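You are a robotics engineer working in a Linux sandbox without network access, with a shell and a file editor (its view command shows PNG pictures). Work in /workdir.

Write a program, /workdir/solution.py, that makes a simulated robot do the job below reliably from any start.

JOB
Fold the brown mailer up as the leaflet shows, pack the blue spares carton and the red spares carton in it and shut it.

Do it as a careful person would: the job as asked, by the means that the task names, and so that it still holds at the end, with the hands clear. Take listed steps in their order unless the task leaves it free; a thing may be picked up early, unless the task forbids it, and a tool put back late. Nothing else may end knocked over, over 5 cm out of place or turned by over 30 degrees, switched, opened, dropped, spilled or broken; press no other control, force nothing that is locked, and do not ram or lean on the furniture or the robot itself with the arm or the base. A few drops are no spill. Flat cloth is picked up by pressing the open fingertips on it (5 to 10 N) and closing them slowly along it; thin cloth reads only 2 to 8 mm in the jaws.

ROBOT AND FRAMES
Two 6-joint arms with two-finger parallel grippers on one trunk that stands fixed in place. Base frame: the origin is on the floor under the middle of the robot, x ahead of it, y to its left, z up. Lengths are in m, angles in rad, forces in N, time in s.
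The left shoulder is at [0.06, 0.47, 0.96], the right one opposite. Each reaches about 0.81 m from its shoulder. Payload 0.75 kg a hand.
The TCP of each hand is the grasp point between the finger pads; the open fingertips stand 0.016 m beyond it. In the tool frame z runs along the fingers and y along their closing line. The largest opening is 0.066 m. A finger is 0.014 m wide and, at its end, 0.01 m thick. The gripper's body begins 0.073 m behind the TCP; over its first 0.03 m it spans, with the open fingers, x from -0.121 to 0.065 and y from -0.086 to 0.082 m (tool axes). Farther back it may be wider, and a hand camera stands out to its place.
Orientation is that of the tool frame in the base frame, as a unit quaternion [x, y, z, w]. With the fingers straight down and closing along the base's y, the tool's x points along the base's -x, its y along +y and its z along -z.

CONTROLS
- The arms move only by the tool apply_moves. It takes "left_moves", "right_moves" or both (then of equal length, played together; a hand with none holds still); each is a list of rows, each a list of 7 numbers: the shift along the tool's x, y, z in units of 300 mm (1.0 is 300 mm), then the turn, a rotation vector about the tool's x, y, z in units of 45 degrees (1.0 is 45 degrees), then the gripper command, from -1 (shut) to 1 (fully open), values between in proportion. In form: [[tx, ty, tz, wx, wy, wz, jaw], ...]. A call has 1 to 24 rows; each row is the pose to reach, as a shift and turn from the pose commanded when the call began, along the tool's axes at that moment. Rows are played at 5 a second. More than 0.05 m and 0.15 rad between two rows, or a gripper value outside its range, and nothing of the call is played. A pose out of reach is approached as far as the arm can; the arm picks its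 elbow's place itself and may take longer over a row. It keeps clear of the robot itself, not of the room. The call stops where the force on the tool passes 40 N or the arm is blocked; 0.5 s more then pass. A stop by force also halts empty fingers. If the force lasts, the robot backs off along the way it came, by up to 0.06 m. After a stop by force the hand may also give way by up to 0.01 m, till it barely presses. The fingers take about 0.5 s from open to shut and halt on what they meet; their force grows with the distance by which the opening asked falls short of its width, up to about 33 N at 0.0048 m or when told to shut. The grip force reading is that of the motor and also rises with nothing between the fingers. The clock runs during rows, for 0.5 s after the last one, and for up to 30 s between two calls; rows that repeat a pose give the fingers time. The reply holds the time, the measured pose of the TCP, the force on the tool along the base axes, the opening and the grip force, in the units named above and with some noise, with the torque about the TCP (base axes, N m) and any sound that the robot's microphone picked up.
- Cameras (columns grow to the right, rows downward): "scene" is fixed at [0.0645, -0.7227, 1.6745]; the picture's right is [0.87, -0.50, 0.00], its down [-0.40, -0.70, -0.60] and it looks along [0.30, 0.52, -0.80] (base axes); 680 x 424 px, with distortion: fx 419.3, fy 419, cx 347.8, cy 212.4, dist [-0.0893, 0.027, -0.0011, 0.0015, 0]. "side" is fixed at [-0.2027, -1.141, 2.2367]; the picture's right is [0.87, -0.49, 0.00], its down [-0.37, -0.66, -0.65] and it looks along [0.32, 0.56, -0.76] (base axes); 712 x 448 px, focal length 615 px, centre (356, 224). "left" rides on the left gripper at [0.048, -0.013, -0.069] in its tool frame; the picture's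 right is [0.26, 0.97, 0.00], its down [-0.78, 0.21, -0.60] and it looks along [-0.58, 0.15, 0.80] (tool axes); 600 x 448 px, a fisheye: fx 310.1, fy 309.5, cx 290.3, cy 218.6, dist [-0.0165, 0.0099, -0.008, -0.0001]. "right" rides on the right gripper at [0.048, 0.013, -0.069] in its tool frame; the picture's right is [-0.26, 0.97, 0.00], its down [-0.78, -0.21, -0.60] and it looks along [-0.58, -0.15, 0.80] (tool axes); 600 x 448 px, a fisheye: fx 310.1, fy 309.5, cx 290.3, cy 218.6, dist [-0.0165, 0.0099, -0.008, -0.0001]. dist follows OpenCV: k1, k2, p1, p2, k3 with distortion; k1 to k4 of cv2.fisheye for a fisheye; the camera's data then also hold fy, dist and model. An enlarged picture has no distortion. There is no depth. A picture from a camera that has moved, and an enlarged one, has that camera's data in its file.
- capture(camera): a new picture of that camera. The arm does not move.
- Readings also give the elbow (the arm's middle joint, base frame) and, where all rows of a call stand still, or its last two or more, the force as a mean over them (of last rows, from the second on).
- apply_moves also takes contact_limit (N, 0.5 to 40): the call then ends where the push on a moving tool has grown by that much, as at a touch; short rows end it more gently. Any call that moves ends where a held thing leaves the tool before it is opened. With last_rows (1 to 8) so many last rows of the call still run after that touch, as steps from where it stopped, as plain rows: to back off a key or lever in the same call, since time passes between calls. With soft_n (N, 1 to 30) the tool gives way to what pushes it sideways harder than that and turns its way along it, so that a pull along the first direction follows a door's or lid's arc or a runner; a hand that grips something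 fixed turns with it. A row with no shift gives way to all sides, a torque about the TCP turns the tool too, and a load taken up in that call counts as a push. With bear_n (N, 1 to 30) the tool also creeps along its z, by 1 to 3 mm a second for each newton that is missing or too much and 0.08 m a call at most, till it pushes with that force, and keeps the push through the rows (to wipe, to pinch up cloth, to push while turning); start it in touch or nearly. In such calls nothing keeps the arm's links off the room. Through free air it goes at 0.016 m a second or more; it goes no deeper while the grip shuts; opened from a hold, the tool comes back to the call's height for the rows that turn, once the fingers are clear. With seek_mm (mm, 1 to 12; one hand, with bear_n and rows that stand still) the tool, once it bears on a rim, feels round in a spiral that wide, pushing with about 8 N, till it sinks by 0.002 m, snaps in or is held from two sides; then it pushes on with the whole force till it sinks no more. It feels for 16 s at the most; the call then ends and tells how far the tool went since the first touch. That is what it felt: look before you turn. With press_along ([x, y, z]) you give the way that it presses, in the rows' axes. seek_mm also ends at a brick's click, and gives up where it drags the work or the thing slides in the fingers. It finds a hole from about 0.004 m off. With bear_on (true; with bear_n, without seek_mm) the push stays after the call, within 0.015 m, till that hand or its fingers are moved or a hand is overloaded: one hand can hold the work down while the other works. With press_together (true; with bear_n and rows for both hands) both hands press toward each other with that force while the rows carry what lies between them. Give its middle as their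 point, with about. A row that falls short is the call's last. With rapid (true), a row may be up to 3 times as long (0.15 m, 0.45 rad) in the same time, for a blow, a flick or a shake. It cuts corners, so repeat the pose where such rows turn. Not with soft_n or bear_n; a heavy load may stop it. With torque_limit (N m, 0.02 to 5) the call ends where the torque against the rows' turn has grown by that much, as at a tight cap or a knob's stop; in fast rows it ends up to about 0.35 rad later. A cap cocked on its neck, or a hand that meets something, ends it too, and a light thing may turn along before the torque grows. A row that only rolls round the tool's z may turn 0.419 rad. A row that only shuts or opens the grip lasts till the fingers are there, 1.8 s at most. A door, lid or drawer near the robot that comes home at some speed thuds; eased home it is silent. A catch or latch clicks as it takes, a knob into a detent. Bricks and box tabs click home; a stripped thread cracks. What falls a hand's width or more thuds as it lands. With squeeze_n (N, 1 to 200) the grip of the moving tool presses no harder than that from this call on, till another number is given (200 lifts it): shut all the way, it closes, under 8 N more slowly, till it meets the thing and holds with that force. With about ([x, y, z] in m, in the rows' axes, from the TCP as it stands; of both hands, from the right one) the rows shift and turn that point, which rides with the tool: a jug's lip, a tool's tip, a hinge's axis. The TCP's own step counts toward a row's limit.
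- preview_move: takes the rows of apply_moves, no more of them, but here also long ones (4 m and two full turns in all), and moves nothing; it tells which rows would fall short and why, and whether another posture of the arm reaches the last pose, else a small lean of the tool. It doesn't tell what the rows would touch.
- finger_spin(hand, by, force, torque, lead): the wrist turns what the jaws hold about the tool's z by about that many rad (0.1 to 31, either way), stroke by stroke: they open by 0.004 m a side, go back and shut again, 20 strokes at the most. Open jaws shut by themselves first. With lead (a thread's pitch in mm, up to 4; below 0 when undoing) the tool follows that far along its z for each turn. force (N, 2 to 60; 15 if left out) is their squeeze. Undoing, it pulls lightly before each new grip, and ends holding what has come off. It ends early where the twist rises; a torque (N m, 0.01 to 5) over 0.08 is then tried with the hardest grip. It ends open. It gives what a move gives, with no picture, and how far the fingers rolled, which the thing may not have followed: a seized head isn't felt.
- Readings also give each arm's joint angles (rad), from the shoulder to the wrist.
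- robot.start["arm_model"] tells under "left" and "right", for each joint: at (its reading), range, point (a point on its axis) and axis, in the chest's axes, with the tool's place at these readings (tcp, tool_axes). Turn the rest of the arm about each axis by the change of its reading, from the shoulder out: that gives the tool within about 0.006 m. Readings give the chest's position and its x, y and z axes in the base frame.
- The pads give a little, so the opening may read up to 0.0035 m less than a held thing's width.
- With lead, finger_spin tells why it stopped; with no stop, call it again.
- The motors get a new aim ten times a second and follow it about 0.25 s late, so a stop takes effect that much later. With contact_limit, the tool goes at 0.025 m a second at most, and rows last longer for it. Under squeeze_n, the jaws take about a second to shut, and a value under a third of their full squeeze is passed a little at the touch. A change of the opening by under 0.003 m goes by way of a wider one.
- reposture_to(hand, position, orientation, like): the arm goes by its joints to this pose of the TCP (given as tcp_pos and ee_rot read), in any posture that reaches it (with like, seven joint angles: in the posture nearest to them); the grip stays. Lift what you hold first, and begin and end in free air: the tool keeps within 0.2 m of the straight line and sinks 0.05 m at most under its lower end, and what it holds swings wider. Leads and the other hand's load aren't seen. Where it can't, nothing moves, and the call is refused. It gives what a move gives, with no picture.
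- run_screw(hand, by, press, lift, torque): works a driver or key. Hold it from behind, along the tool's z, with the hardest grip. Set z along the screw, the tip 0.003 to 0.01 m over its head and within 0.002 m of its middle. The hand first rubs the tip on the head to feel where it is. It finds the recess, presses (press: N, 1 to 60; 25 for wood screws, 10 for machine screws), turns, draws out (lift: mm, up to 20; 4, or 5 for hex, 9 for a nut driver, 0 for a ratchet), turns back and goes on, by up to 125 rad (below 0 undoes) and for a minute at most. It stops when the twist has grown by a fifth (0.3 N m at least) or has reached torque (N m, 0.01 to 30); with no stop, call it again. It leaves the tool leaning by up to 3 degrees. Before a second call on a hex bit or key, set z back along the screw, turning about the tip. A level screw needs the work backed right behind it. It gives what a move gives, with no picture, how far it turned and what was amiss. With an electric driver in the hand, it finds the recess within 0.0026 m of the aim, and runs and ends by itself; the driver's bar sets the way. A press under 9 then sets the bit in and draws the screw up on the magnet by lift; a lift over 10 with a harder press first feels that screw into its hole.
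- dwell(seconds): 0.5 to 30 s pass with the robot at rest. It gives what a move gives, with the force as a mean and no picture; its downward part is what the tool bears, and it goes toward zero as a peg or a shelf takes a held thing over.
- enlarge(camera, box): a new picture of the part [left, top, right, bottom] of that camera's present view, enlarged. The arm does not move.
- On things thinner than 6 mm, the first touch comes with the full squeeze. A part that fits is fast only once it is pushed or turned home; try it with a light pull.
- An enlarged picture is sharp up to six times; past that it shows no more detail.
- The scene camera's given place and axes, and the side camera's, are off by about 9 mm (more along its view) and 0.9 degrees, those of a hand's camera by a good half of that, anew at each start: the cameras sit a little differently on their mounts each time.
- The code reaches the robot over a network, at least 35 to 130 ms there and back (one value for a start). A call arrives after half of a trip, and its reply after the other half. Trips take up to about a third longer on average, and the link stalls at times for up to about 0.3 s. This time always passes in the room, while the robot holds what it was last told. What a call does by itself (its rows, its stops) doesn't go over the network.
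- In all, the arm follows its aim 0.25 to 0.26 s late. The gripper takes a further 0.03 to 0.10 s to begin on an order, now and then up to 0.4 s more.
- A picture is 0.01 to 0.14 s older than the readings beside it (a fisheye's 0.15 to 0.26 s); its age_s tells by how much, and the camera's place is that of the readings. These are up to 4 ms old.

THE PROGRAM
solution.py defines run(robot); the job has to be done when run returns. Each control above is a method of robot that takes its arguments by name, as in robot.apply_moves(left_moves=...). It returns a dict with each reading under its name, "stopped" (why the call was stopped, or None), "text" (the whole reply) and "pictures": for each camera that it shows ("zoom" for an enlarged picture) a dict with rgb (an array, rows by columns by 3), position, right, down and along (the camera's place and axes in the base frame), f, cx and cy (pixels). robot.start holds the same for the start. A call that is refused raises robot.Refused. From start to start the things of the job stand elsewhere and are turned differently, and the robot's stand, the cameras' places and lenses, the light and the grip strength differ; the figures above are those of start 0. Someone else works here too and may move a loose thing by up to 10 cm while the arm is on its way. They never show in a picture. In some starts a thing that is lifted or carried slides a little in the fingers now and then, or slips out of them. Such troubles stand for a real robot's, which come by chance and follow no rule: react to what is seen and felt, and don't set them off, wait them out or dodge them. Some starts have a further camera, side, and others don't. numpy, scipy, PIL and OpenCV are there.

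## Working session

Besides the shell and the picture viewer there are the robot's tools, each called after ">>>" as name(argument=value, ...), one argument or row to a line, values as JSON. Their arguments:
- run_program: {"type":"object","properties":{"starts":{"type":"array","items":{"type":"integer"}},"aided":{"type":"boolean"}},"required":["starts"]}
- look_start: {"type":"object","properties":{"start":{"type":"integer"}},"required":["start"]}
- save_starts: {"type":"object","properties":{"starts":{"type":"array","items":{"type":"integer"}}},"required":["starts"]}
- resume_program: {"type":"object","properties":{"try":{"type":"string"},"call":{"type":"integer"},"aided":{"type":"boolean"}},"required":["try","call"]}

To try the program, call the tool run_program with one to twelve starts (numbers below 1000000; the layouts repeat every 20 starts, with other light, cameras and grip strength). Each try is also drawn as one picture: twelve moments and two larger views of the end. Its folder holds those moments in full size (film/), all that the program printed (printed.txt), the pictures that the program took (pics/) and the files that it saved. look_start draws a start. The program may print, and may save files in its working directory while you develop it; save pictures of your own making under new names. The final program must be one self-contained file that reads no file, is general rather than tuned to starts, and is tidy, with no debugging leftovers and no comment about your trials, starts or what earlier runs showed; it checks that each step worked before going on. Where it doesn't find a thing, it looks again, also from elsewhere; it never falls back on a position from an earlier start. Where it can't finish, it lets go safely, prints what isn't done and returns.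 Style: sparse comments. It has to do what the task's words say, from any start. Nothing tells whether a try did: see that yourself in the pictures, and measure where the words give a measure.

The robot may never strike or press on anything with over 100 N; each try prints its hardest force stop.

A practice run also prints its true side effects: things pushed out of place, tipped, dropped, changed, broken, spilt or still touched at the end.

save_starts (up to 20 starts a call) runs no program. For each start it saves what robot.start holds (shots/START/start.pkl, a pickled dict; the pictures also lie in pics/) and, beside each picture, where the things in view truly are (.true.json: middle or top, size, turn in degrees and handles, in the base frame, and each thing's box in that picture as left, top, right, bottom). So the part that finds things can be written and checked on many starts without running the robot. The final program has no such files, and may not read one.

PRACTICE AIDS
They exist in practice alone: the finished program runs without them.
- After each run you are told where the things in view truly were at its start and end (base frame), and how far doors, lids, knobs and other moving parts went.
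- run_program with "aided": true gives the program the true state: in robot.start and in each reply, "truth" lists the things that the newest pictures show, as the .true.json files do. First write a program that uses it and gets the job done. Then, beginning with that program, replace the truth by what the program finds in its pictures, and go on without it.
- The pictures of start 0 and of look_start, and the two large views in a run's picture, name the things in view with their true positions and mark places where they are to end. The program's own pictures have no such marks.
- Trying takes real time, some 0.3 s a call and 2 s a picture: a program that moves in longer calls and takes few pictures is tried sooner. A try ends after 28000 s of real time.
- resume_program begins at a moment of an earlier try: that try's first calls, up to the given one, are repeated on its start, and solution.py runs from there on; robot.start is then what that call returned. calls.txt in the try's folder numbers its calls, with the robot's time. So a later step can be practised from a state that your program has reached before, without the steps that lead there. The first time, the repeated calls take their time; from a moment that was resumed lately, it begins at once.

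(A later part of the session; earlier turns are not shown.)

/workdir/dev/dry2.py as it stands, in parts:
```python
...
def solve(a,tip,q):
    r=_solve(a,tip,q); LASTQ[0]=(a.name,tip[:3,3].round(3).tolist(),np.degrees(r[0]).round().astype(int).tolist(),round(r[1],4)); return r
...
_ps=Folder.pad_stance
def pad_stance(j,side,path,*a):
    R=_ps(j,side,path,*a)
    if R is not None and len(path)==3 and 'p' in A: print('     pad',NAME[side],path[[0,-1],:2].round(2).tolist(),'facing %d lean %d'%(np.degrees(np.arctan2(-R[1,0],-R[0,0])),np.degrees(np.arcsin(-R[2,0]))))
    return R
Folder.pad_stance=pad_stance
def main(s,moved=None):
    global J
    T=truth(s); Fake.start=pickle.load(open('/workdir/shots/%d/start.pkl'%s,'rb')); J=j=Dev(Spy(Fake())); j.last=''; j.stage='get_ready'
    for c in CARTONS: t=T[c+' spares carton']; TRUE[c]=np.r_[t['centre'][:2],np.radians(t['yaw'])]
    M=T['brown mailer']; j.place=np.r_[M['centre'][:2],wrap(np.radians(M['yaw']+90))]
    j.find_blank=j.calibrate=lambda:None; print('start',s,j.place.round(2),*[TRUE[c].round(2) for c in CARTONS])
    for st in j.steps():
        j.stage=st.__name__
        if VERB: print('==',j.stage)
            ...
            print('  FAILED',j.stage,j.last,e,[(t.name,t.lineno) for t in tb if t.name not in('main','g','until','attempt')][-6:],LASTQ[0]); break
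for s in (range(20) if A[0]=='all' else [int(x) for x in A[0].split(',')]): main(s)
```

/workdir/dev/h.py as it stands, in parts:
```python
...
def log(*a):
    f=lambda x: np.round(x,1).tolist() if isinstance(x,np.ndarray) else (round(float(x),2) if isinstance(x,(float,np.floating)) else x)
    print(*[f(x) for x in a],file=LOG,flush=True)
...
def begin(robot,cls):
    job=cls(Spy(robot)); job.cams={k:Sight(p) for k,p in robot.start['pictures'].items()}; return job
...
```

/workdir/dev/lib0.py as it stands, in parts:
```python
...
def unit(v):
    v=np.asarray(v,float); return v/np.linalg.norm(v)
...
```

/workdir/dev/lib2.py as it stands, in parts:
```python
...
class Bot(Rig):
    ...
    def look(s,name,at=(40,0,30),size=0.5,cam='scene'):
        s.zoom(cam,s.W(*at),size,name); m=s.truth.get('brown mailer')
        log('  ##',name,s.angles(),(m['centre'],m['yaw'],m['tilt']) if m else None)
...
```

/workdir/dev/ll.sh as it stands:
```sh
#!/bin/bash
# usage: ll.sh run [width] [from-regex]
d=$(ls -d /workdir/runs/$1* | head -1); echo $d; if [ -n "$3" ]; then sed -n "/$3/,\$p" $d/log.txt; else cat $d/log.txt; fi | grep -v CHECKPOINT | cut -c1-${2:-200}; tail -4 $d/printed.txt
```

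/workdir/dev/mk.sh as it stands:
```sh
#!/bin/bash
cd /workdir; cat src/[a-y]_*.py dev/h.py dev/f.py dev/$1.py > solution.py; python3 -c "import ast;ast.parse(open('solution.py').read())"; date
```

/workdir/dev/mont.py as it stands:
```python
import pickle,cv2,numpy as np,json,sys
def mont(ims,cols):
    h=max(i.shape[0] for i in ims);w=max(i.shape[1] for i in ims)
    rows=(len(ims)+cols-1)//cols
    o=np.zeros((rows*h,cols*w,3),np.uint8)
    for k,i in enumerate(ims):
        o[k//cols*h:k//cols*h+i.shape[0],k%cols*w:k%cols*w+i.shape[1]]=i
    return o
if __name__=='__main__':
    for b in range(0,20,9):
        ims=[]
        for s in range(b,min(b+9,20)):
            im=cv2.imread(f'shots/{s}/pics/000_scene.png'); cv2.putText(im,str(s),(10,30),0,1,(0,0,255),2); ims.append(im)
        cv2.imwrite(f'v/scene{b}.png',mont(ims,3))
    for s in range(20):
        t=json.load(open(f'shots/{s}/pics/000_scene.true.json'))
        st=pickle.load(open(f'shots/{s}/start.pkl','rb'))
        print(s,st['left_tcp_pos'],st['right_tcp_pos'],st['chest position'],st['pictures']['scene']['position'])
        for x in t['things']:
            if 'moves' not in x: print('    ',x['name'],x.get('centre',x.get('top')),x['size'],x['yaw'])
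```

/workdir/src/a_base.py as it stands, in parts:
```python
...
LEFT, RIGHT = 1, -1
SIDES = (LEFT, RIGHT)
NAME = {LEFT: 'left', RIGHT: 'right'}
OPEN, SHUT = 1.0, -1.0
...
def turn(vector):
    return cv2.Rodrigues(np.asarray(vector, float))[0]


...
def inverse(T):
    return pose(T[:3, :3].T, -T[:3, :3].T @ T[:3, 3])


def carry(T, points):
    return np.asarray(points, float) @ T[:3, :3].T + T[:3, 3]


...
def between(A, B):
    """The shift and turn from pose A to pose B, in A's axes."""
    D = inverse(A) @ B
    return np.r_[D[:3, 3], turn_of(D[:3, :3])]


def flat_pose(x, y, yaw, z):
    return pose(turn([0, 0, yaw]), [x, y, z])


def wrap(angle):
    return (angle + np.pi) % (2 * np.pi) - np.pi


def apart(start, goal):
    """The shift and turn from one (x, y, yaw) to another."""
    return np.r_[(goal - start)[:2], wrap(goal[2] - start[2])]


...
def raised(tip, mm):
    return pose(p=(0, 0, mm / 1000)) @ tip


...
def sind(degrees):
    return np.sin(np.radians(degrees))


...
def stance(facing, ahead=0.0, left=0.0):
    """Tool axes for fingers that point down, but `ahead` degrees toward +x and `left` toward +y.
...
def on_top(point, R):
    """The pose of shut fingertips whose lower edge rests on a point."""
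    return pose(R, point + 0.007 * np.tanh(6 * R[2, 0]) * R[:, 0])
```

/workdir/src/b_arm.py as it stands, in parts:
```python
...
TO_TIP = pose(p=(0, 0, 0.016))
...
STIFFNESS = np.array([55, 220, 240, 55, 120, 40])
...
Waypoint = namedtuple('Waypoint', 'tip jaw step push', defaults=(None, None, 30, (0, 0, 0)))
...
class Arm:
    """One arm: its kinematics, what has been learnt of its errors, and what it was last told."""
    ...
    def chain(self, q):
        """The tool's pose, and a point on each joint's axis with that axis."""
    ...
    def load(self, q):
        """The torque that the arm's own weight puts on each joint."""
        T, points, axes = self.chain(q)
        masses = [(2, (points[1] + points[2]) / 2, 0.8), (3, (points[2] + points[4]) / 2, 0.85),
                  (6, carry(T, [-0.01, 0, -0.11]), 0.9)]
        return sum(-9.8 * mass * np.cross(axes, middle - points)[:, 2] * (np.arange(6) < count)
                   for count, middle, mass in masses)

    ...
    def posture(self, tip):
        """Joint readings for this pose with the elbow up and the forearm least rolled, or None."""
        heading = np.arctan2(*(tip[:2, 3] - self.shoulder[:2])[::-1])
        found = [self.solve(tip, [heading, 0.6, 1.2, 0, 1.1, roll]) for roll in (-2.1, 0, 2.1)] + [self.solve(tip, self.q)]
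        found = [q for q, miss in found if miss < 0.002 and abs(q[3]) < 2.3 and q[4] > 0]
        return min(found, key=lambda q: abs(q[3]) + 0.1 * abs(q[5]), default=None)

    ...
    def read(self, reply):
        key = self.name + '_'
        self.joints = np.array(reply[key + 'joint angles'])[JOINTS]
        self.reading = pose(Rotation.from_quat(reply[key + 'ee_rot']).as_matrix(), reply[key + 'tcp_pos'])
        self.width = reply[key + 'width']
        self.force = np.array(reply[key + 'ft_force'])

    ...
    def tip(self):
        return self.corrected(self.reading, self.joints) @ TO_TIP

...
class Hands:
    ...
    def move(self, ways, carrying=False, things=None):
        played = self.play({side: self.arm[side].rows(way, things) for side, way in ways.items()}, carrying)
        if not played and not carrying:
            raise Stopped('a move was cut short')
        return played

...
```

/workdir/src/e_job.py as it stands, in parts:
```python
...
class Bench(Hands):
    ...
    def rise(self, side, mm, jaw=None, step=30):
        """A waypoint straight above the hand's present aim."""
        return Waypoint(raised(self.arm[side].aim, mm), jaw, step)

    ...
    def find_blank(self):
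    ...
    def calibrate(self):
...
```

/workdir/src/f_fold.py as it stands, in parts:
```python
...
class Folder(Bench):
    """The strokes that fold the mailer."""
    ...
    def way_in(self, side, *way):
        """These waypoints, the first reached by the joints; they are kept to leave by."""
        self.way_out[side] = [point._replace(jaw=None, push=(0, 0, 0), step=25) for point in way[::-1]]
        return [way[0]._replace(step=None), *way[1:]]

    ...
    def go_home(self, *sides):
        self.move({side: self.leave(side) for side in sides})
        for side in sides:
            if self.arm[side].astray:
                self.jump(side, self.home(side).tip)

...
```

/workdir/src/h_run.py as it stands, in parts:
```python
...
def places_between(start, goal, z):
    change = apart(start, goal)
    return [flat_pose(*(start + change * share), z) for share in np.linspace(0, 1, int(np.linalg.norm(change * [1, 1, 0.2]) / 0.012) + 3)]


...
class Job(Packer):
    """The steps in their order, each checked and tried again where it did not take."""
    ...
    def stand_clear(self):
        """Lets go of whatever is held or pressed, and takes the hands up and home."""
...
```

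```bash
cd /workdir; cat > dev/t31.py <<'E'
import glob,re,sys
for d in sorted(glob.glob('/workdir/runs/%s*'%sys.argv[1])):
    last={}; out=[]; prev=''
    try: L=open(d+'/log.txt').read().split('\n')
    except: continue
    for l in L:
        if l.startswith(' >'): prev=l.split()[1]
        m=re.search(r'c\d+ (blue|red) (True|False).*true \(array\(\[ *([-\d.]+), *([-\d.]+), *([-\d.]+)\]\), ([-\d.]+)',l)
        if m:
            p=tuple(float(x) for x in m.group(3,4,6)); c=m.group(1)
            if c in last and max(abs(a-b) for a,b in zip(p,last[c]))>4 and prev not in('slide_to','stow','shift'): out.append((c,last[c],p,prev))
            last[c]=p
            if m.group(2)=='False': out.append((c,'unseen',prev))
        m=re.search(r'## (o\d+).*moved \[([-\d]+), ([-\d]+), ([-\d]+)\]',l)
        if m and prev not in('drag',) and max(abs(int(x)) for x in m.group(2,3,4))>7: out.append((m.groups(),prev))
    print(d[-12:],out)
E
python3 dev/t31.py 064; python3 dev/t31.py 063; tail -12 runs/064_start101/printed.txt; dev/ll.sh 064_start101 200 '== turn_in_wing' | head -24
```

```text
064_start101 [('red', 'unseen', 'drag'), ('red', 'unseen', 'right_wall'), ('red', 'unseen', 'pinch_side'), ('red', 'unseen', 'pinch_side'), (('o122', '-8', '-1', '-1'), 'shut_lid')]
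064_start102 [('blue', 'unseen', 'stow'), ('blue', 'unseen', 'stow'), (('o113', '-2', '11', '-1'), 'fold_wing'), (('o116', '7', '8', '-6'), 'tuck_in'), (('o119', '-9', '1', '-1'), 'shut_lid')]
064_start103 [(('o110', '-3', '9', '-1'), 'fold_wing'), (('o116', '-9', '2', '0'), 'shut_lid')]
064_start104 [(('o120', '-9', '1', '-1'), 'shut_lid')]
064_start106 [('blue', 'unseen', 'stow'), ('blue', 'unseen', 'stow'), (('o126', '-14', '-12', '-1'), 'shut_lid')]
064_start108 [('blue', (654.0, 114.0, 162.0), (661.0, 118.0, 156.0), 'drag'), ('blue', 'unseen', 'drag')]
064_start111 [('red', 'unseen', 'fold_back'), (('o124', '0', '8', '-1'), 'fold_wing'), (('o127', '3', '8', '-2'), 'tuck_in'), (('o130', '-13', '-2', '0'), 'shut_lid')]
064_start112 [('red', 'unseen', 'drag'), ('red', 'unseen', 'drag'), ('red', 'unseen', 'right_wall')]
064_start114 [('red', 'unseen', 'stow'), ('red', 'unseen', 'stow'), (('o126', '-14', '-12', '2'), 'shut_lid')]
064_start117 [('blue', (591.0, -102.0, -75.0), (591.0, -126.0, -70.0), 'drag'), (('o142', '-9', '1', '1'), 'shut_lid')]
s/063_start0 [(('o031', '19', '2', '-4'), 'fold_ear'), ('blue', 'unseen', 'stow'), ('red', (564.0, -1.0, 158.0), (559.0, -20.0, 157.0), 'slide'), ('red', (559.0, -20.0, 157.0), (546.0, -36.0, 157.0), 'slide'), ('red', (546.0, -36.0, 157.0), (533.0, -53.0, 159.0), 'slide'), ('red', (533.0, -53.0, 159.0), (519.0, -70.0, 159.0), 'slide'), (('o129', '-9', '0', '0'), 'shut_lid')]
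/063_start11 [('blue', (423.0, -163.0, -91.0), (482.0, -163.0, -95.0), 'slide')]
/063_start14 [('blue', (564.0, -21.0, 117.0), (619.0, -76.0, 111.0), 'slide')]
s/063_start3 [('blue', (406.0, -142.0, -35.0), (495.0, -150.0, -42.0), 'slide')]
s/063_start6 [('blue', (379.0, -137.0, 68.0), (628.0, -7.0, 60.0), 'slide'), (('o025', '34', '14', '24'), 'slide')]
s/063_start8 [('blue', (654.0, 114.0, 162.0), (643.0, 32.0, 155.0), 'slide')]
/workdir/runs/064_start101
== turn_in_wing
 > shift [375.0, 60.0, 139.6]
## o101 377 OK 0.73 at [377, 58, 8] moved [2, -2, 0]  err 2 1 1 B=85
## o102 381 OK 0.79 at [376, 56, 8] moved [-1, -1, 0]  err 1 2 1 B=84
 > fold_wing 1
   w103 wing l [46.1, 76.7, 114.3] e [2.4, 2.6, -0.8] w 50.0 g 0.4 B=91 F=89 Lid=3 lBE=90 lI=100 lO=90 lTp=80 lW=112 rFE=89 rI=97 rO=90 rTp=82  | box err 1 2 0.7 tilt 1
   w104 wing flat l [43.9, 58.2, 117.9] e [0.1, 4.2, -3.3] w 5.6 g 23.2 F=88 Lid=5 lBE=90 lI=100 lO=90 lTp=80 lW=172 rFE=89 rI=97 rO=90 rTp=82  | box err 2 2 -0.3 tilt 0
## o105 393 OK 0.69 at [376, 56, 8] moved [1, 0, -1]  err 3 2 1 B=89 Lid=5 lW=17
 > fold_wing 1
   w106 wing l [43.1, 73.4, 115.4] e [-0.6, -0.7, 0.3] w 49.5 g 0.5 B=91 F=88 Lid=2 lBE=90 lI=100 lO=90 lTp=80 lW=113 rFE=89 rI=97 rO=90 rTp=82  | box err 3 2 1.4 tilt 0
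   w107 wing flat l [44.5, 59.0, 118.9] e [0.6, 5.0, -2.3] w 5.1 g 26.8 B=91 F=88 Lid=5 lBE=90 lI=100 lTp=80 lW=172 rFE=89 rI=97 rO=90 rTp=82  | box err 4 0 0.4 tilt 0
## o108 405 OK 0.72 at [379, 54, 7] moved [2, -2, 0]  err 2 2 1 B=90 Lid=4 lW=17
 > fold_wing 1
   w109 wing l [42.4, 72.7, 115.6] e [-1.3, -1.4, 0.5] w 50.0 g 0.4 F=88 Lid=2 lBE=90 lI=100 lO=90 lTp=80 lW=115 rFE=90 rI=97 rO=90 rTp=82  | box err 2 3 0.8 tilt 0
   w110 wing flat l [44.2, 59.0, 118.5] e [0.3, 5.0, -2.7] w 4.7 g 33.1 F=88 Lid=5 lBE=90 lI=100 lO=90 lTp=80 lW=172 rFE=89 rI=97 rO=90 rTp=82  | box err 3 1 -0.2 tilt 0
## o111 417 OK 0.70 at [381, 54, 7] moved [2, 0, 0]  err 1 1 1 B=91 lW=105
== shut
## o112 422 OK 0.68 at [380, 54, 7] moved [0, 0, 0]  err 2 1 1 B=91 Lid=3 lW=104
## o113 426 OK 0.70 at [380, 55, 7] moved [0, 1, 0]  err 1 0 1 B=88 Lid=9(2) lW=104
 > fold_wing -1
   w114 wing r [46.7, -78.2, 114.9] e [3.0, -4.1, -0.2] w 49.7 g 0.0 B=91 F=88 Lid=4 lFE=89 lI=100 lO=90 lTp=80 rBE=90 rI=97 rO=90 rTp=82 rW=109  | box err 2 0 1.0 tilt 0
   w115 wing flat r [45.1, -61.3, 118.2] e [1.2, -7.3, -3.1] w 4.9 g 32.8 F=88 Lid=6 lFE=90 lI=100 lO=90 lTp=80 rBE=90 rI=97 rO=90 rTp=82 rW=172  | box err 3 2 2.0 tilt 0
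## o116 437 OK 0.80 at [379, 60, 6] moved [-1, 5, -1]  err 2 2 1 B=92 Lid=35 T=3 lW=105 rW=172
```

```bash
cd /workdir; ls runs/064_start101 | grep -E '^[ow]1(0[3-9]|1[0-1])'; cat dev/t30.py; cat dev/m.py; python3 dev/m.py 064_start101 2 1 'o105l*' 'o111l*'
```

```text
o105.pkl
o105l.png
o108.pkl
o108l.png
o111.pkl
o111l.png
w103.png
w104.png
w105.png
w106.png
w107.png
w108.png
w109.png
w110.png
w111.png
import json,glob,pickle,sys,time,numpy as np
exec(''.join(open(f).read() for f in sorted(glob.glob('/workdir/src/[a-e]_*.py'))))
for n in ('o115','o117','o118','o122','o125','o129'):
    S,ang,place,table,T,unsure,locked=pickle.load(open('/workdir/runs/063_start0/%s.pkl'%n,'rb'))
    ss=[]
    for l,p in S: x=Sight(l); x.pose=p; ss.append(x)
    for F,B in ((None,None),(88,None),(88,90.5),(85,90.5)):
        a=dict(ang); lk=set(locked)
        if F: a['front']=F; lk.add('front')
        if B: a['back']=B; lk.add('back')
        sh,share=Shape(place,table,a,lk).follow(ss,unsure); m=T['brownmailer']
        print(n,F,B,'%.2f'%share,np.round((np.array(m['centre'][:2])-sh.place[:2])*1000),{str(k):round(v) for k,v in sh.angles.items() if k not in lk},{k:round(T[k]['now']) for k in('F','B','Lid','T') if k in T})
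import sys,glob,os; sys.path.insert(0,'/workdir/dev')
from mont import *
# usage: m.py run cols scale names...
run=sys.argv[1]
d=sorted(glob.glob('/workdir/runs/*'))[-1] if run=='-' else sorted(glob.glob('/workdir/runs/%s*'%run))[0]
cols=int(sys.argv[2]); sc=float(sys.argv[3]); ims=[]
for n in sys.argv[4:]:
    for f in sorted(glob.glob(d+'/'+n+'.png')):
        im=cv2.imread(f); im=cv2.resize(im,None,fx=sc,fy=sc,interpolation=cv2.INTER_AREA)
        cv2.putText(im,os.path.basename(f)[:-4],(4,16),0,0.55,(0,0,255),2); ims.append(im)
cv2.imwrite('/workdir/v/m.png',mont(ims,cols)); print(d,len(ims))
/workdir/runs/064_start101 2
```

View /workdir/v/m.png

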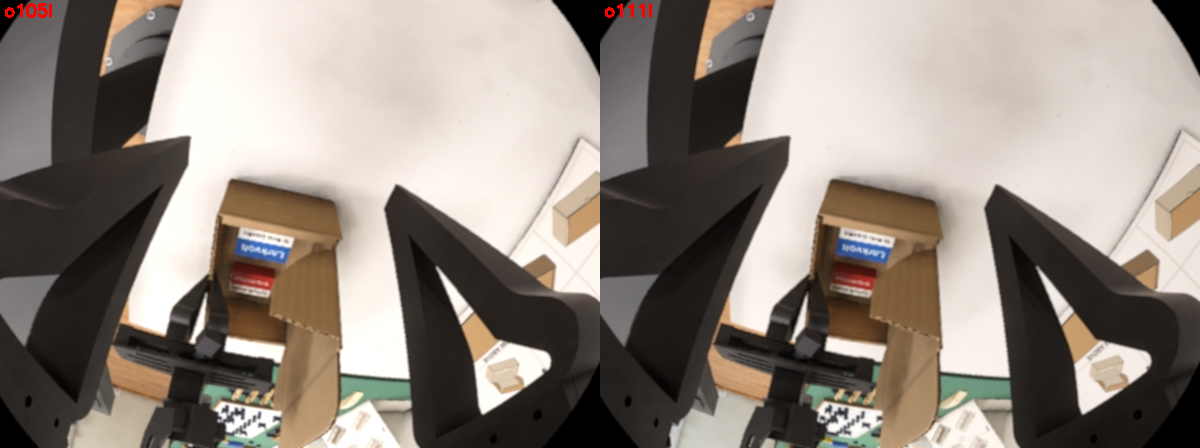

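```bash
cd /workdir; for d in runs/064_*; do echo "== $d"; grep -E '^ > pinch_side' -A7 $d/log.txt | grep -E 'pinch|astride|TEXT' | python3 -c "
import sys,re
s='r'
for l in sys.stdin:
    if l.startswith(' >'): s='l' if l.split()[-1]=='1' else 'r'; print('\n  ',s,end=' '); continue
    if 'TEXT' in l: print('<%s>'%('click' if 'click' in l else 'left' if 'held' in l else l[:60]),end=' '); continue
    g=lambda k:(re.search(r'\b%s%s=(\d+)'%(s,k),l) or [0,'?'])[1]
    print('[%s/%s/%s w%s z%s]'%(g('O'),g('Tp'),g('I'),re.search(r' w ([\d.]+)',l)[1],re.search(r', ([-\d.]+)\] e',l)[1]),end=' ')
print()"; done; grep -h 'heard' runs/064_start101/log.txt
```

```text
== runs/064_start101

   r [90/90/73 w21.0 z22.2] <left> <click> [90/82/97 w11.1 z5.0] 
   l [89/93/69 w21.2 z23.2] <left> [90/70/108 w11.4 z11.4] <click> [90/80/100 w9.8 z5.5] 
== runs/064_start102

   r [90/92/69 w21.8 z23.9] <left> <click> [90/84/96 w10.9 z6.0] 
   l [90/90/72 w21.4 z23.9] <left> <left> [90/68/112 w9.4 z7.3] <click> [90/81/100 w9.7 z6.8] 
== runs/064_start103

   r [90/87/77 w20.8 z21.7] <left> <left> <left> <click> [90/80/100 w10.6 z9.9] 
   l [90/88/76 w21.7 z18.4] <left> <click> [90/81/99 w10.5 z8.2] 
== runs/064_start104

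   r [90/94/67 w22.2 z22.6] <left> <left> <click> [90/82/98 w10.9 z6.4] 
   l [89/94/68 w22.1 z22.2] <left> <click> [90/83/97 w10.5 z8.5] 
== runs/064_start106

   r [90/90/73 w21.0 z22.1] <left> <left> <left> <left> <click> [90/81/99 w11.0 z5.6] 
   l [90/87/76 w20.6 z22.6] <left> <left> [90/80/100 w10.8 z9.2] <click> [90/82/98 w10.1 z5.3] 
== runs/064_start108

   r [90/90/72 w21.4 z21.7] <left> <click> [90/83/97 w10.4 z5.2] 
   l [90/89/73 w21.2 z22.2] <left> <left> <click> [90/82/98 w10.7 z9.0] 
== runs/064_start111

   r [89/80/86 w20.0 z21.8] <left> [90/70/108 w11.1 z9.1] [90/71/108 w10.7 z4.2] <click> [90/80/101 w9.4 z4.3] 
   l <left> [89/83/84 w19.9 z21.2] <left> <click> [90/81/98 w11.0 z9.1] 
== runs/064_start112

   r [90/90/73 w21.7 z22.3] [90/70/108 w10.5 z10.8] <click> [90/83/98 w9.5 z5.6] 
   l <left> [89/81/86 w20.0 z21.9] [90/70/108 w10.9 z10.9] [90/79/101 w10.2 z5.1] [90/83/98 w9.7 z7.3] [90/85/96 w9.6 z7.3] 
== runs/064_start114

   r <left> [89/82/85 w20.6 z20.5] <left> <click> [90/82/99 w10.0 z8.6] 
   l <left> [89/81/85 w19.9 z21.1] <left> <click> [90/81/98 w10.3 z9.7] 
== runs/064_start117

   r [90/94/66 w21.8 z23.5] <left> [90/70/107 w11.7 z10.0] <left> <click> [90/83/98 w9.8 z5.4] 
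   l [90/92/70 w22.4 z21.7] [90/70/106 w12.5 z15.6] <left> <click> [90/81/99 w9.8 z5.3] 
   TEXT 258 heard: click
   TEXT 301 heard: click
```

```bash
cd /workdir; cat > dev/t32.py <<'E'
import glob,re,sys,json,numpy as np
def truth(s):
    T={}
    for f in glob.glob('/workdir/shots/%d/**/*.true.json'%s,recursive=True):
        d=json.load(open(f)); d=d if isinstance(d,list) else d.get('things',d)
        for t in d: T[t['name']]=t
    return T
for d in sorted(glob.glob('/workdir/runs/%s*'%sys.argv[1])):
    s=int(d.split('start')[1]); T=truth(s%20); L=open(d+'/log.txt').read()
    o=re.search(r'## o001.* at \[([-\d]+), ([-\d]+), ([-\d]+)\]',L).groups(); m=T['brown mailer']
    out=[s,'box',np.round(np.array(o,float)-[*np.array(m['centre'][:2])*1000,m['yaw']+90])]
    for c in('blue','red'):
        x=re.search(r'c\d+ %s .*true \(array\(\[ *([-\d.]+), *([-\d.]+)'%c,L); out+=[c,np.round(np.array(x.groups(),float)-np.array(T[c+' spares carton']['centre'][:2])*1000)]
    print(*out)
E
python3 dev/t32.py 064; cat > dev/t33.py <<'E'
import sys; sys.argv=['x','2,14,17,8,6']
src=open('/workdir/dev/dry2.py').read().replace("for s in (range(20)","""
def pad_stance(j,side,path,*a):
    R=_ps(j,side,path,*a)
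    if R is not None and len(path)==3:
        arm=j.arm[side]; q=arm.posture(on_top(path[0],R)); out=[]
        for p in path:
            q,_=arm.solve(on_top(p,R),q); T,pts,ax=arm.chain(q); Jm=np.hstack([np.cross(ax,T[:3,3]-pts),ax]).T
            G=np.linalg.inv(Jm.T)[:3]; out.append((np.degrees(q[3:5]).round().astype(int).tolist(),round(np.linalg.norm(G*[.3,1.5,1.2,.2,.2,.2]))))
        print('     pad',NAME[side],path[[0,-1],:2].round(2).tolist(),'facing %d lean %d'%(np.degrees(np.arctan2(-R[1,0],-R[0,0])),np.degrees(np.arcsin(-R[2,0]))),out)
    return R
Folder.pad_stance=pad_stance
Job.steps=lambda j:[j.get_ready,j.start_back,j.raise_front,j.raise_back,j.turn_in_ears]
for s in (range(20)""")
exec(src)
E
python3 dev/t33.py | grep -v 'pad right'
```

```text
101 box [-1. -2.  0.] blue [0. 0.] red [0. 0.]
102 box [1. 2. 0.] blue [0. 0.] red [0. 0.]
103 box [-5.  3.  1.] blue [0. 0.] red [0. 0.]
104 box [-3.  3.  0.] blue [0. 0.] red [0. 0.]
106 box [-3.  2.  0.] blue [0. 0.] red [0. 0.]
108 box [ -4.   1. 360.] blue [0. 0.] red [0. 0.]
111 box [  1.  -3. 360.] blue [0. 0.] red [0. 0.]
112 box [  2.   0. 360.] blue [0. 0.] red [0. 0.]
114 box [-1. -4.  0.] blue [0. 0.] red [0. 0.]
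117 box [0. 5. 1.] blue [0. 0.] red [0. 0.]
start 2 [0.35 0.13 0.61] [ 0.42 -0.15  0.52] [ 0.58 -0.14  1.69]
  #  > slide_to blue -1 f7/l0 [496, -140]
     pad left [[0.24, 0.28], [0.29, 0.31]] facing -4 lean -20 [([15, 46], 7), ([12, 48], 7), ([10, 51], 7)]
     pad left [[0.29, 0.31], [0.32, 0.3]] facing -3 lean 0 [([0, 27], 8), ([0, 28], 7), ([0, 30], 7)]
     pad left [[0.32, 0.3], [0.37, 0.24]] facing 8 lean 10 [([-19, 21], 8), ([-17, 25], 7), ([-15, 30], 7)]
start 14 [0.39 0.08 2.57] [ 0.56 -0.02  2.04] [ 0.55 -0.15  0.21]
  #  > slide_to blue -1 f41/l29 [592, -92]
  #  > drag [427, 87, 1616]
     pad left [[0.22, 0.24], [0.46, 0.32]] facing -170 lean 19 [([24, 43], 7), ([14, 52], 7), ([9, 69], 8)]
  #  > drag [395, 102, 666]
     pad left [[0.38, 0.32], [0.56, 0.28]] facing -6 lean 0 [([0, 34], 7), ([0, 46], 8), ([0, 61], 10)]
     pad left [[0.28, 0.25], [0.29, 0.31]] facing 0 lean 0 [([0, 30], 7), ([0, 28], 7), ([0, 27], 8)]
     pad left [[0.29, 0.31], [0.32, 0.3]] facing -3 lean 0 [([0, 27], 8), ([0, 28], 7), ([0, 30], 7)]
     pad left [[0.32, 0.3], [0.37, 0.24]] facing 8 lean 10 [([-19, 21], 8), ([-17, 25], 7), ([-15, 30], 7)]
start 17 [0.37 0.01 2.39] [ 0.59 -0.1  -1.31] [ 0.67 -0.18  0.59]
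  #  > drag [420, 87, 1441]
     pad left [[0.23, 0.2], [0.49, 0.32]] facing -169 lean 19 [([24, 46], 7), ([14, 55], 7), ([9, 75], 9)]
  #  > drag [391, 107, 491]
     pad left [[0.41, 0.33], [0.58, 0.25]] facing 7 lean 0 [([0, 38], 7), ([0, 51], 8), ([0, 68], 13)]
     pad left [[0.3, 0.27], [0.29, 0.31]] facing 5 lean 0 [([0, 30], 7), ([0, 28], 7), ([0, 27], 8)]
     pad left [[0.29, 0.31], [0.32, 0.3]] facing -3 lean 0 [([0, 27], 8), ([0, 28], 7), ([0, 30], 7)]
     pad left [[0.32, 0.3], [0.37, 0.24]] facing 8 lean 10 [([-19, 21], 8), ([-17, 25], 7), ([-15, 30], 7)]
start 8 [ 0.35  0.13 -0.49] [0.65 0.11 2.83] [ 0.64 -0.07  1.36]
     pad left [[0.43, 0.29], [0.29, 0.31]] facing 4 lean 0 [([0, 42], 7), ([0, 34], 7), ([0, 27], 8)]
     pad left [[0.29, 0.31], [0.32, 0.3]] facing -3 lean 0 [([0, 27], 8), ([0, 28], 7), ([0, 30], 7)]
     pad left [[0.32, 0.3], [0.37, 0.24]] facing 8 lean 10 [([-19, 21], 8), ([-17, 25], 7), ([-15, 30], 7)]
start 6 [0.43 0.15 2.53] [ 0.38 -0.14  1.19] [ 0.56 -0.12 -2.36]
  #  > drag [425, 87, 1581]
     pad left [[0.26, 0.32], [0.46, 0.32]] facing -5 lean 0 [([0, 23], 8), ([0, 31], 7), ([0, 44], 8)]
  #  > drag [394, 103, 631]
     pad left [[0.38, 0.32], [0.56, 0.27]] facing -6 lean 0 [([0, 35], 7), ([0, 47], 8), ([0, 62], 11)]
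     pad left [[0.29, 0.25], [0.29, 0.31]] facing 0 lean 0 [([0, 30], 7), ([0, 28], 7), ([0, 27], 8)]
     pad left [[0.29, 0.31], [0.32, 0.3]] facing -3 lean 0 [([0, 27], 8), ([0, 28], 7), ([0, 30], 7)]
     pad left [[0.32, 0.3], [0.37, 0.24]] facing 8 lean 10 [([-19, 21], 8), ([-17, 25], 7), ([-15, 30], 7)]
```

```bash
cd /workdir; cat > dev/t34.py <<'E'
import glob,pickle,numpy as np
exec(''.join(open(f).read() for f in sorted(glob.glob('/workdir/src/[a-b]_*.py'))))
st=pickle.load(open('/workdir/shots/19/start.pkl','rb')); arm=Arm(st,LEFT)
def rho(p,R,d):
    q=arm.posture(on_top(p,R))
    if q is None: return np.nan
    T,pts,ax=arm.chain(q); Jm=np.cross(ax,(T@TO_TIP)[:3,3]-pts).T; C=Jm@np.diag(1/STIFFNESS)@Jm.T
    return (C[2]@d)/C[2,2]
for r in(.25,.3,.35,.4,.45,.5,.55,.6,.65):
    p=np.array([.06+r,.47,.7435]); print(r,*['%d: %.2f/%.2f'%(l,rho(p,stance(0,l),[1,0,0]),rho(p,stance(85,l),[1,0,0])) for l in(-30,-20,-10,0,10,20,30)])
E
python3 dev/t34.py
```

```text
0.25 -30: 0.40/0.42 -20: 0.74/0.74 -10: 1.13/1.11 0: 1.42/1.42 10: 1.55/1.59 20: nan/nan 30: nan/nan
0.3 -30: 0.48/0.49 -20: 0.72/0.72 -10: 0.98/0.97 0: 1.18/1.18 10: 1.27/1.30 20: nan/nan 30: nan/nan
0.35 -30: 0.50/0.50 -20: 0.67/0.66 -10: 0.85/0.84 0: 0.99/0.99 10: 1.07/1.09 20: 1.10/1.13 30: nan/nan
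0.4 -30: 0.47/0.48 -20: 0.60/0.60 -10: 0.74/0.73 0: 0.85/0.85 10: 0.92/0.93 20: 0.95/0.97 30: nan/nan
0.45 -30: 0.43/0.43 -20: 0.54/0.54 -10: 0.65/0.64 0: 0.74/0.74 10: 0.79/0.81 20: 0.82/0.84 30: 0.83/nan
0.5 -30: nan/nan -20: 0.47/0.46 -10: 0.56/0.56 0: 0.64/0.64 10: 0.69/0.70 20: 0.72/0.74 30: 0.73/0.74
0.55 -30: nan/nan -20: nan/nan -10: 0.48/0.47 0: 0.55/0.55 10: 0.60/0.61 20: 0.63/0.65 30: 0.64/0.66
0.6 -30: nan/nan -20: nan/nan -10: nan/nan 0: nan/nan 10: 0.52/0.53 20: 0.55/0.57 30: 0.57/0.58
0.65 -30: nan/nan -20: nan/nan -10: nan/nan 0: nan/nan 10: nan/nan 20: 0.47/0.49 30: 0.50/0.51
```

```bash
cd /workdir; grep -n -A16 'def tow' src_ctx9a/*.py | cut -d- -f3- ; for s in 106 111 114 117 108; do echo == $s; sed -n '/== start_back/,/lift_lid/p' runs/064_start$s/log.txt | grep -E '^ > drag|^##|slid ' | sed -E 's/b\[.*\] r\[[^]]*\]//' | cut -c1-130; done; grep -m1 '## o001' runs/063_start{0,3,11}/log.txt runs/064_start{103,111}/log.txt | cut -c1-120
```

```text
src_ctx9a/h_run.py:108:    def tow(self, sides, goal, pull, force):
        """Takes the mailer along with the hands that are on it."""
        start, change, base = self.place, apart(self.place, goal), self.base
        count = int(np.linalg.norm(change * [1, 1, 0.2]) / 0.012) + 2
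        moves = [flat_pose(*(start + change * k / count), self.table) @ inverse(base) for k in range(count + 1)]
        ways = {}
        for side in sides:
            tips = [T @ self.arm[side].aim for T in moves]
            ways[side] = [Waypoint(B, push=pull * unit((B - A)[:3, 3] + 1e-9) - force * Z) for A, B in zip(tips, tips[1:])]
            self.way_out[side] = [point._replace(tip=moves[-1] @ point.tip) for point in self.way_out[side]]
        self.move(ways)
        self.place = start + change

    def drag(self, goal):
        """Slides the blank with two hands: on its side walls, or for a turn on whatever lies left and right."""
        frames = [flat_pose(*(self.place + apart(self.place, goal) * share), 0) for share in (0, 0.5, 1)]
        spots = mirrored([(0, 184)] + ([] if self.angles else [(0, 122), (-85, 68), (80, 68), (180, 60), (235, 40)]))
== 106
 > drag [425.3, 87.0, 1579.1]
   w010 slid  r [-28.0, 161.5, 6.0] e [0.8, -0.3, 0.7] w 0.0 g 19.8   | box err 18 -65 -46.9 tilt 0
## o011 49 OK 0.86 at [447, 91, 97] moved [21, 4, 7]  err 2 -1 1 
 > drag [397.1, 99.2, 746.9]
   w014 slid  r [-86.9, 73.3, 6.9] e [-0.1, 0.2, 0.5] w 0.0 g 17.3   | box err -26 -4 -36.2 tilt 0
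## o015 58 OK 0.93 at [419, 89, 60] moved [22, -11, 17]  err 2 -2 1 
 > drag [389.3, 112.0, 349.1]
   w018 slid  r [-107.9, -105.1, 8.2] e [0.3, -0.3, 0.7] w 0.1 g 18.5   | box err -20 13 -34.3 tilt 0
## o020 77 OK 0.99 at [397, 104, 25] moved [8, -8, 5]  err 3 -2 1 
 > drag [355.0, 135.0, 349.1]
   w023 slid  r [-42.2, -135.9, 3.7] e [-0.9, 1.1, 0.7] w 0.1 g 19.7   | box err -26 23 -3.2 tilt 0
## o024 86 OK 0.99 at [369, 129, 21] moved [14, -6, 1]  err 2 -2 1 
 > drag [355.0, 135.0, 349.1]
   w027 slid  r [-14.3, -175.0, 3.8] e [0.7, -1.3, 0.8] w 0.0 g 19.5   | box err -8 2 -0.4 tilt 0
## o028 95 OK 0.98 at [359, 133, 20] moved [4, -2, 0]  err 2 -2 1 
## o029 98 OK 0.99 at [360, 133, 20] moved [1, 0, 0]  err 1 -2 1 
== 111
 > drag [355.0, 135.0, 349.1]
   w010 slid  r [63.6, -88.9, 3.0] e [-2.4, -0.2, 0.0] w 0.0 g 26.0   | box err 10 76 24.5 tilt 0
## o011 49 OK 0.97 at [396, 140, 366] moved [41, 5, -14]  err -2 3 0 
 > drag [355.0, 135.0, 349.1]
   w014 slid  r [1.9, -179.1, 3.1] e [-1.6, -0.2, 0.1] w 0.0 g 26.1   | box err -10 7 4.0 tilt 0
## o015 58 OK 0.97 at [388, 144, 370] moved [33, 9, -10]  err -2 4 -0 
 > drag [355.0, 135.0, 349.1]
   w018 slid  r [-5.0, -183.2, 3.2] e [-2.4, 1.1, 0.2] w 0.0 g 25.4   | box err -19 1 4.9 tilt 0
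## o019 67 OK 0.99 at [370, 142, 375] moved [15, 7, -5]  err -2 3 0 
 > drag [355.0, 135.0, 349.1]
   w022 slid  r [-1.9, -185.9, 3.1] e [-1.9, -0.2, 0.1] w 0.2 g 25.7   | box err -7 0 2.2 tilt 0
## o023 76 OK 0.99 at [364, 138, 377] moved [9, 3, -3]  err -1 3 0 
## o024 79 OK 0.98 at [365, 139, 377] moved [1, 1, 0]  err -2 3 0 
== 114
 > drag [426.5, 87.0, 1609.0]
   w010 slid  r [-13.1, 75.4, 3.9] e [0.5, -1.4, 0.9] w 0.0 g 25.7   | box err 45 13 -41.6 tilt 0
## o011 49 OK 0.85 at [437, 79, 104] moved [10, -8, 12]  err 1 5 1 
 > drag [400.4, 96.1, 865.1]
   w014 slid  r [-77.7, 55.7, 7.3] e [-1.2, -0.0, 0.9] w 0.1 g 25.6   | box err -20 9 -38.0 tilt 0
## o015 58 OK 0.90 at [415, 84, 65] moved [15, -13, 16]  err 2 4 1 
 > drag [389.3, 112.0, 349.1]
   w018 slid  r [-111.6, -95.8, 8.0] e [-0.6, 0.1, 0.5] w 0.0 g 24.9   | box err -16 22 -39.4 tilt 0
## o019 67 OK 0.98 at [398, 102, 26] moved [9, -10, 6]  err 1 4 0 
 > drag [355.0, 135.0, 349.1]
   w022 slid  r [-44.1, -132.7, 3.7] e [-1.2, 2.2, 0.7] w 0.0 g 24.3   | box err -29 29 -3.6 tilt 0
## o023 76 OK 0.99 at [368, 128, 21] moved [13, -7, 1]  err 1 3 0 
 > drag [355.0, 135.0, 349.1]
   w026 slid  r [-11.9, -173.6, 3.6] e [0.6, -1.1, 0.6] w 0.0 g 26.1   | box err -8 8 0.1 tilt 0
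## o027 85 OK 0.99 at [359, 133, 20] moved [4, -2, 0]  err 1 3 1 
## o028 88 OK 0.99 at [359, 133, 20] moved [0, 1, 0]  err 1 3 1 
== 117
 > drag [420.5, 87.3, 1453.1]
## o007 43 OK 0.85 at [402, 77, 104] moved [32, 64, -33]  err 1 -5 -0 
 > drag [400.5, 96.0, 870.0]
   w010 slid  r [-84.0, 20.1, 6.7] e [0.0, -0.3, 1.4] w 0.0 g 17.5   | box err 20 1 -37.3 tilt 0
## o011 52 OK 0.89 at [421, 84, 67] moved [21, -12, 17]  err 2 -6 -0 
 > drag [389.3, 112.0, 349.1]
   w014 slid  r [-114.4, -83.7, 9.7] e [2.5, 2.9, 1.3] w 0.1 g 17.7   | box err 2 -22 -30.1 tilt 0
## o015 61 OK 0.96 at [422, 68, 38] moved [33, -44, 18]  err 2 -6 -1 
   w019 slid  r [28.5, -269.1, 21.5] e [0.0, -0.4, 1.2] w 0.0 g 17.1   | box err 2 -6 -1.0 tilt 0
## o021 74 OK 0.95 at [422, 68, 38] moved [0, 0, 0]  err 2 -6 -1 
 > drag [355.0, 135.0, 349.1]
   w022 slid  r [-62.4, -85.1, 5.6] e [0.9, -1.7, 1.7] w 0.0 g 15.4   | box err -51 48 -14.9 tilt 0
## o023 83 OK 0.98 at [369, 122, 23] moved [14, -13, 3]  err 2 -5 -1 
 > drag [355.0, 135.0, 349.1]
   w026 slid  r [-16.4, -166.1, 4.6] e [1.4, 0.6, 1.6] w 0.1 g 15.7   | box err -6 4 -2.1 tilt 0
## o027 92 OK 0.98 at [360, 132, 21] moved [5, -3, 1]  err 2 -6 -1 
## o028 95 OK 0.99 at [360, 131, 21] moved [0, -1, 0]  err 2 -5 -1 
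== 108
 > drag [355.0, 135.0, 349.1]
   w006 slid  r [139.2, -116.2, 6.0] e [-2.4, -0.5, 2.1] w 0.0 g 25.8   | box err 19 4 34.4 tilt 0
## o007 36 OK 0.98 at [358, 138, 366] moved [3, 3, -14]  err 4 -2 -0 
 > drag [355.0, 135.0, 349.1]
   w010 slid  r [36.7, -178.5, 4.6] e [-3.6, 2.6, 1.6] w 0.1 g 26.2   | box err 9 0 8.8 tilt 0
## o011 45 OK 0.97 at [363, 139, 375] moved [8, 4, -5]  err 4 -1 0 
   w015 slid  l [178.6, -189.9, 21.5] e [-0.0, -0.5, -1.0] w 0.1 g 26.0   | box err 4 -1 0.4 tilt 0
## o017 58 OK 0.97 at [363, 139, 375] moved [0, 0, 0]  err 4 -1 0 
 > drag [355.0, 135.0, 349.1]
   w018 slid  r [8.2, -184.1, 4.7] e [-0.1, 0.9, 1.7] w 0.1 g 25.8   | box err 2 -2 3.4 tilt 0
## o019 67 OK 0.97 at [362, 139, 378] moved [7, 4, -2]  err 4 -1 0 
## o020 70 OK 0.97 at [362, 139, 378] moved [1, 0, 0]  err 4 -1 0 
runs/063_start0/log.txt:## o001 27 OK 0.99 at [397, 146, 20] moved [0, 0, 0]  err -3 3 0 
runs/063_start3/log.txt:## o001 27 OK 0.97 at [443, 166, 20] moved [0, 0, 0]  err 5 -2 -1 
runs/063_start11/log.txt:## o001 27 OK 0.99 at [383, 67, 342] moved [1, 0, 0]  err -1 3 0 
runs/064_start103/log.txt:## o001 27 OK 0.97 at [443, 167, 20] moved [1, 1, 0]  err 5 -3 -1 
runs/064_start111/log.txt:## o001 27 OK 0.99 at [383, 67, 342] moved [0, 1, 0]  err -1 3 1 
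```

```bash
cd /workdir; cat > dev/z1.py <<'E'
def run(robot):
    j=begin(robot,Dev); j.find_blank(); j.calibrate(); j.go_home(*SIDES); j.look(*SIDES)
    def true():
        j.robot.enlarge(camera='scene',box=[200,100,600,400]); m=j.robot.truth['brownmailer']
        return np.array([*m['centre'][:2],np.radians(m['yaw']+90)])
    off=apart(true(),j.place)
    def test(goal,kind,lean,force,pull,step=1):
        frames=places_between(j.place,goal,j.table)[::step]; paths={}; R={}
        for side in SIDES:
            paths[side]=np.array([carry(f,[0,side*.184,.0035]) for f in frames])
            away=paths[side].mean(0)-j.arm[side].shoulder; h=np.degrees(np.arctan2(away[1],away[0]))
            l=lean if side==LEFT else max(lean,-5) if kind=='y' else (lean if lean>=0 else -lean)
            R[side]=turn([0,0,np.radians(h)])@(stance(0,l) if kind=='x' else stance(85*side,l))
        up=(0.009*abs(sind(lean)) if kind=='y' else 0)*Z
        tips={s:[on_top(p+up,R[s]) for p in paths[s]] for s in SIDES}
        j.move({s:j.way_in(s,Waypoint(raised(tips[s][0],110),SHUT),Waypoint(raised(tips[s][0],10),SHUT,25))+[Waypoint(tips[s][0],step=4)]+[Waypoint(push=-force*Z)]*2 for s in SIDES})
        log('> ',kind,lean,force,pull,step,'change',apart(j.place,goal)*[1000,1000,57.3])
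        t0=true()+off; s0={s:carry(inverse(flat_pose(*t0,j.table)),j.arm[s].tip[:3,3])*1000 for s in SIDES}; f0={s:j.arm[s].force for s in SIDES}
        j.move({s:[Waypoint(B,push=pull*unit((B-A)[:3,3]+1e-9)-force*Z) for A,B in zip(w,w[1:])] for s,w in tips.items()})
        t1=true()+off
        for s in SIDES:
            a=j.arm[s]; log('   ',NAME[s],'way',(tips[s][-1]-tips[s][0])[:2,3]*1000,'slip',carry(inverse(flat_pose(*t1,j.table)),a.tip[:3,3])*1000-s0[s],'lag',(a.tip-a.aim)[:3,3]*1000,'tilt',np.degrees(between(a.aim,a.tip)[3:]),'F',f0[s],a.force)
        log('    left over',apart(goal,t1)*[1000,1000,57.3])
        j.place=t1
        j.move({s:[j.rise(s,0),j.rise(s,12,step=4),j.rise(s,110)] for s in SIDES}); j.way_out={s:[] for s in SIDES}
    A=np.array([.42,.13,np.radians(8)]); B=np.array([.37,.135,np.radians(20)]); j.place[2]=wrap(j.place[2])
    test(B,'y',10,6,2.5)
    for v in (('x',0,6,2.2),('x',-18,6,2.2),('x',10,6,2.2),('y',10,6,2.5),('x',0,10,3.5),('x',-18,10,3.5)):
        for g in (A,B):
            try: test(g,*v)
            except Failed as e:
                log('FAILED',v,str(e)); j.stand_clear(); j.place=true()+off
E
dev/mk.sh z1
```

```text
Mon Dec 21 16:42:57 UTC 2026
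```

>>> run_program(
  starts=[11],
  aided=true,
)

```text
start 11: the program ran to its end; ended at 152 s after 94 calls; force stops 0; side effects: none; picture: runs/065_start11/film.png
truly, at the start (base frame, m): brown mailer middle [0.382, 0.07, 0.741], turned -108.0 degrees; blue spares carton middle [0.423, -0.163, 0.748], turned -91.0 degrees; brown mailer inside top [0.385, 0.069, 0.743], turned -108.0 degrees; red spares carton middle [0.667, -0.187, 0.748], turned 58.0 degrees; fifth rib middle [0.459, -0.373, 0.762], turned 0.0 degrees; third rib middle [0.491, -0.369, 0.762], turned 0.0 degrees; seventh rib middle [0.523, -0.377, 0.762], turned 0.0 degrees; first rib middle [0.555, -0.365, 0.762], turned 0.0 degrees; rib holder middle [0.555, -0.38, 0.749], turned 0.0 degrees; fourth rib middle [0.587, -0.371, 0.762], turned 0.0 degrees; sixth rib middle [0.619, -0.375, 0.762], turned 0.0 degrees; brown mailer front wall middle [0.305, 0.095, 0.741], turned to 0.0 degrees (shut 90.0, open 0.0); brown mailer left front ear middle [0.342, 0.202, 0.741], turned to -0.0 degrees (shut 90.0, open 0.0); second rib middle [0.651, -0.367, 0.762], turned 0.0 degrees; brown mailer right inner wall middle [0.323, -0.107, 0.741], turned to -0.0 degrees (shut 90.0, open 0.0); brown mailer right lid wing middle [0.501, -0.078, 0.741], turned to 0.0 degrees (shut 90.0, open 0.0)
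truly, at the end (base frame, m): brown mailer middle [0.389, 0.142, 0.742], turned -74.0 degrees; blue spares carton middle [0.423, -0.163, 0.748], turned -91.0 degrees; brown mailer inside top [0.393, 0.143, 0.743], turned -74.0 degrees; red spares carton middle [0.667, -0.187, 0.748], turned 58.0 degrees; brown mailer right inner wall middle [0.441, -0.037, 0.741], turned to 0.2 degrees (shut 90.0, open 0.0); brown mailer left inner wall middle [0.337, 0.321, 0.742], turned to 0.1 degrees (shut 90.0, open 0.0); brown mailer right wall top middle [0.432, -0.006, 0.742], turned to -0.2 degrees (shut 90.0, open 0.0); brown mailer left wall top middle [0.346, 0.291, 0.742], turned to -0.1 degrees (shut 90.0, open 0.0); brown mailer right outer wall middle [0.423, 0.025, 0.742], turned to 0.0 degrees (shut 90.0, open 0.0); brown mailer left outer wall middle [0.355, 0.26, 0.742], turned to 0.0 degrees (shut 90.0, open 0.0); brown mailer left front ear middle [0.282, 0.228, 0.742], turned to 0.0 degrees (shut 90.0, open 0.0); brown mailer right front ear middle [0.344, 0.012, 0.742], turned to 0.0 degrees (shut 90.0, open 0.0); brown mailer right back ear middle [0.496, 0.056, 0.742], turned to 0.1 degrees (shut 90.0, open 0.0); brown mailer left back ear middle [0.433, 0.272, 0.742], turned to 0.1 degrees (shut 90.0, open 0.0); brown mailer right lid wing middle [0.571, 0.088, 0.742], turned to 0.1 degrees (shut 90.0, open 0.0); folded orange t-shirt middle [0.384, 0.495, 0.771], turned -89.0 degrees
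truly, parts that move: brown mailer front wall turns from 90 (shut) to 0 (open) degrees: 0 at the start, 0 to 0.2 on the way, 0.2 at the end; brown mailer left front ear turns from 90 (shut) to 0 (open) degrees: -0 at the start, -0 to -0 on the way, 0 at the end; brown mailer right inner wall turns from 90 (shut) to 0 (open) degrees: -0 at the start, -0 to 0.3 on the way, 0.2 at the end; brown mailer right lid wing turns from 90 (shut) to 0 (open) degrees: 0 at the start, 0 to 0.1 on the way, 0.1 at the end; brown mailer left wall top turns from 90 (shut) to 0 (open) degrees: -0 at the start, -0.3 to -0 on the way, -0.1 at the end; brown mailer left inner wall turns from 90 (shut) to 0 (open) degrees: -0 at the start, -0 to 0.3 on the way, 0.1 at the end; brown mailer left outer wall turns from 90 (shut) to 0 (open) degrees: -0 at the start, -0 to -0 on the way, 0 at the end; brown mailer right wall top turns from 90 (shut) to 0 (open) degrees: -0 at the start, -0.2 to -0 on the way, -0.2 at the end
```

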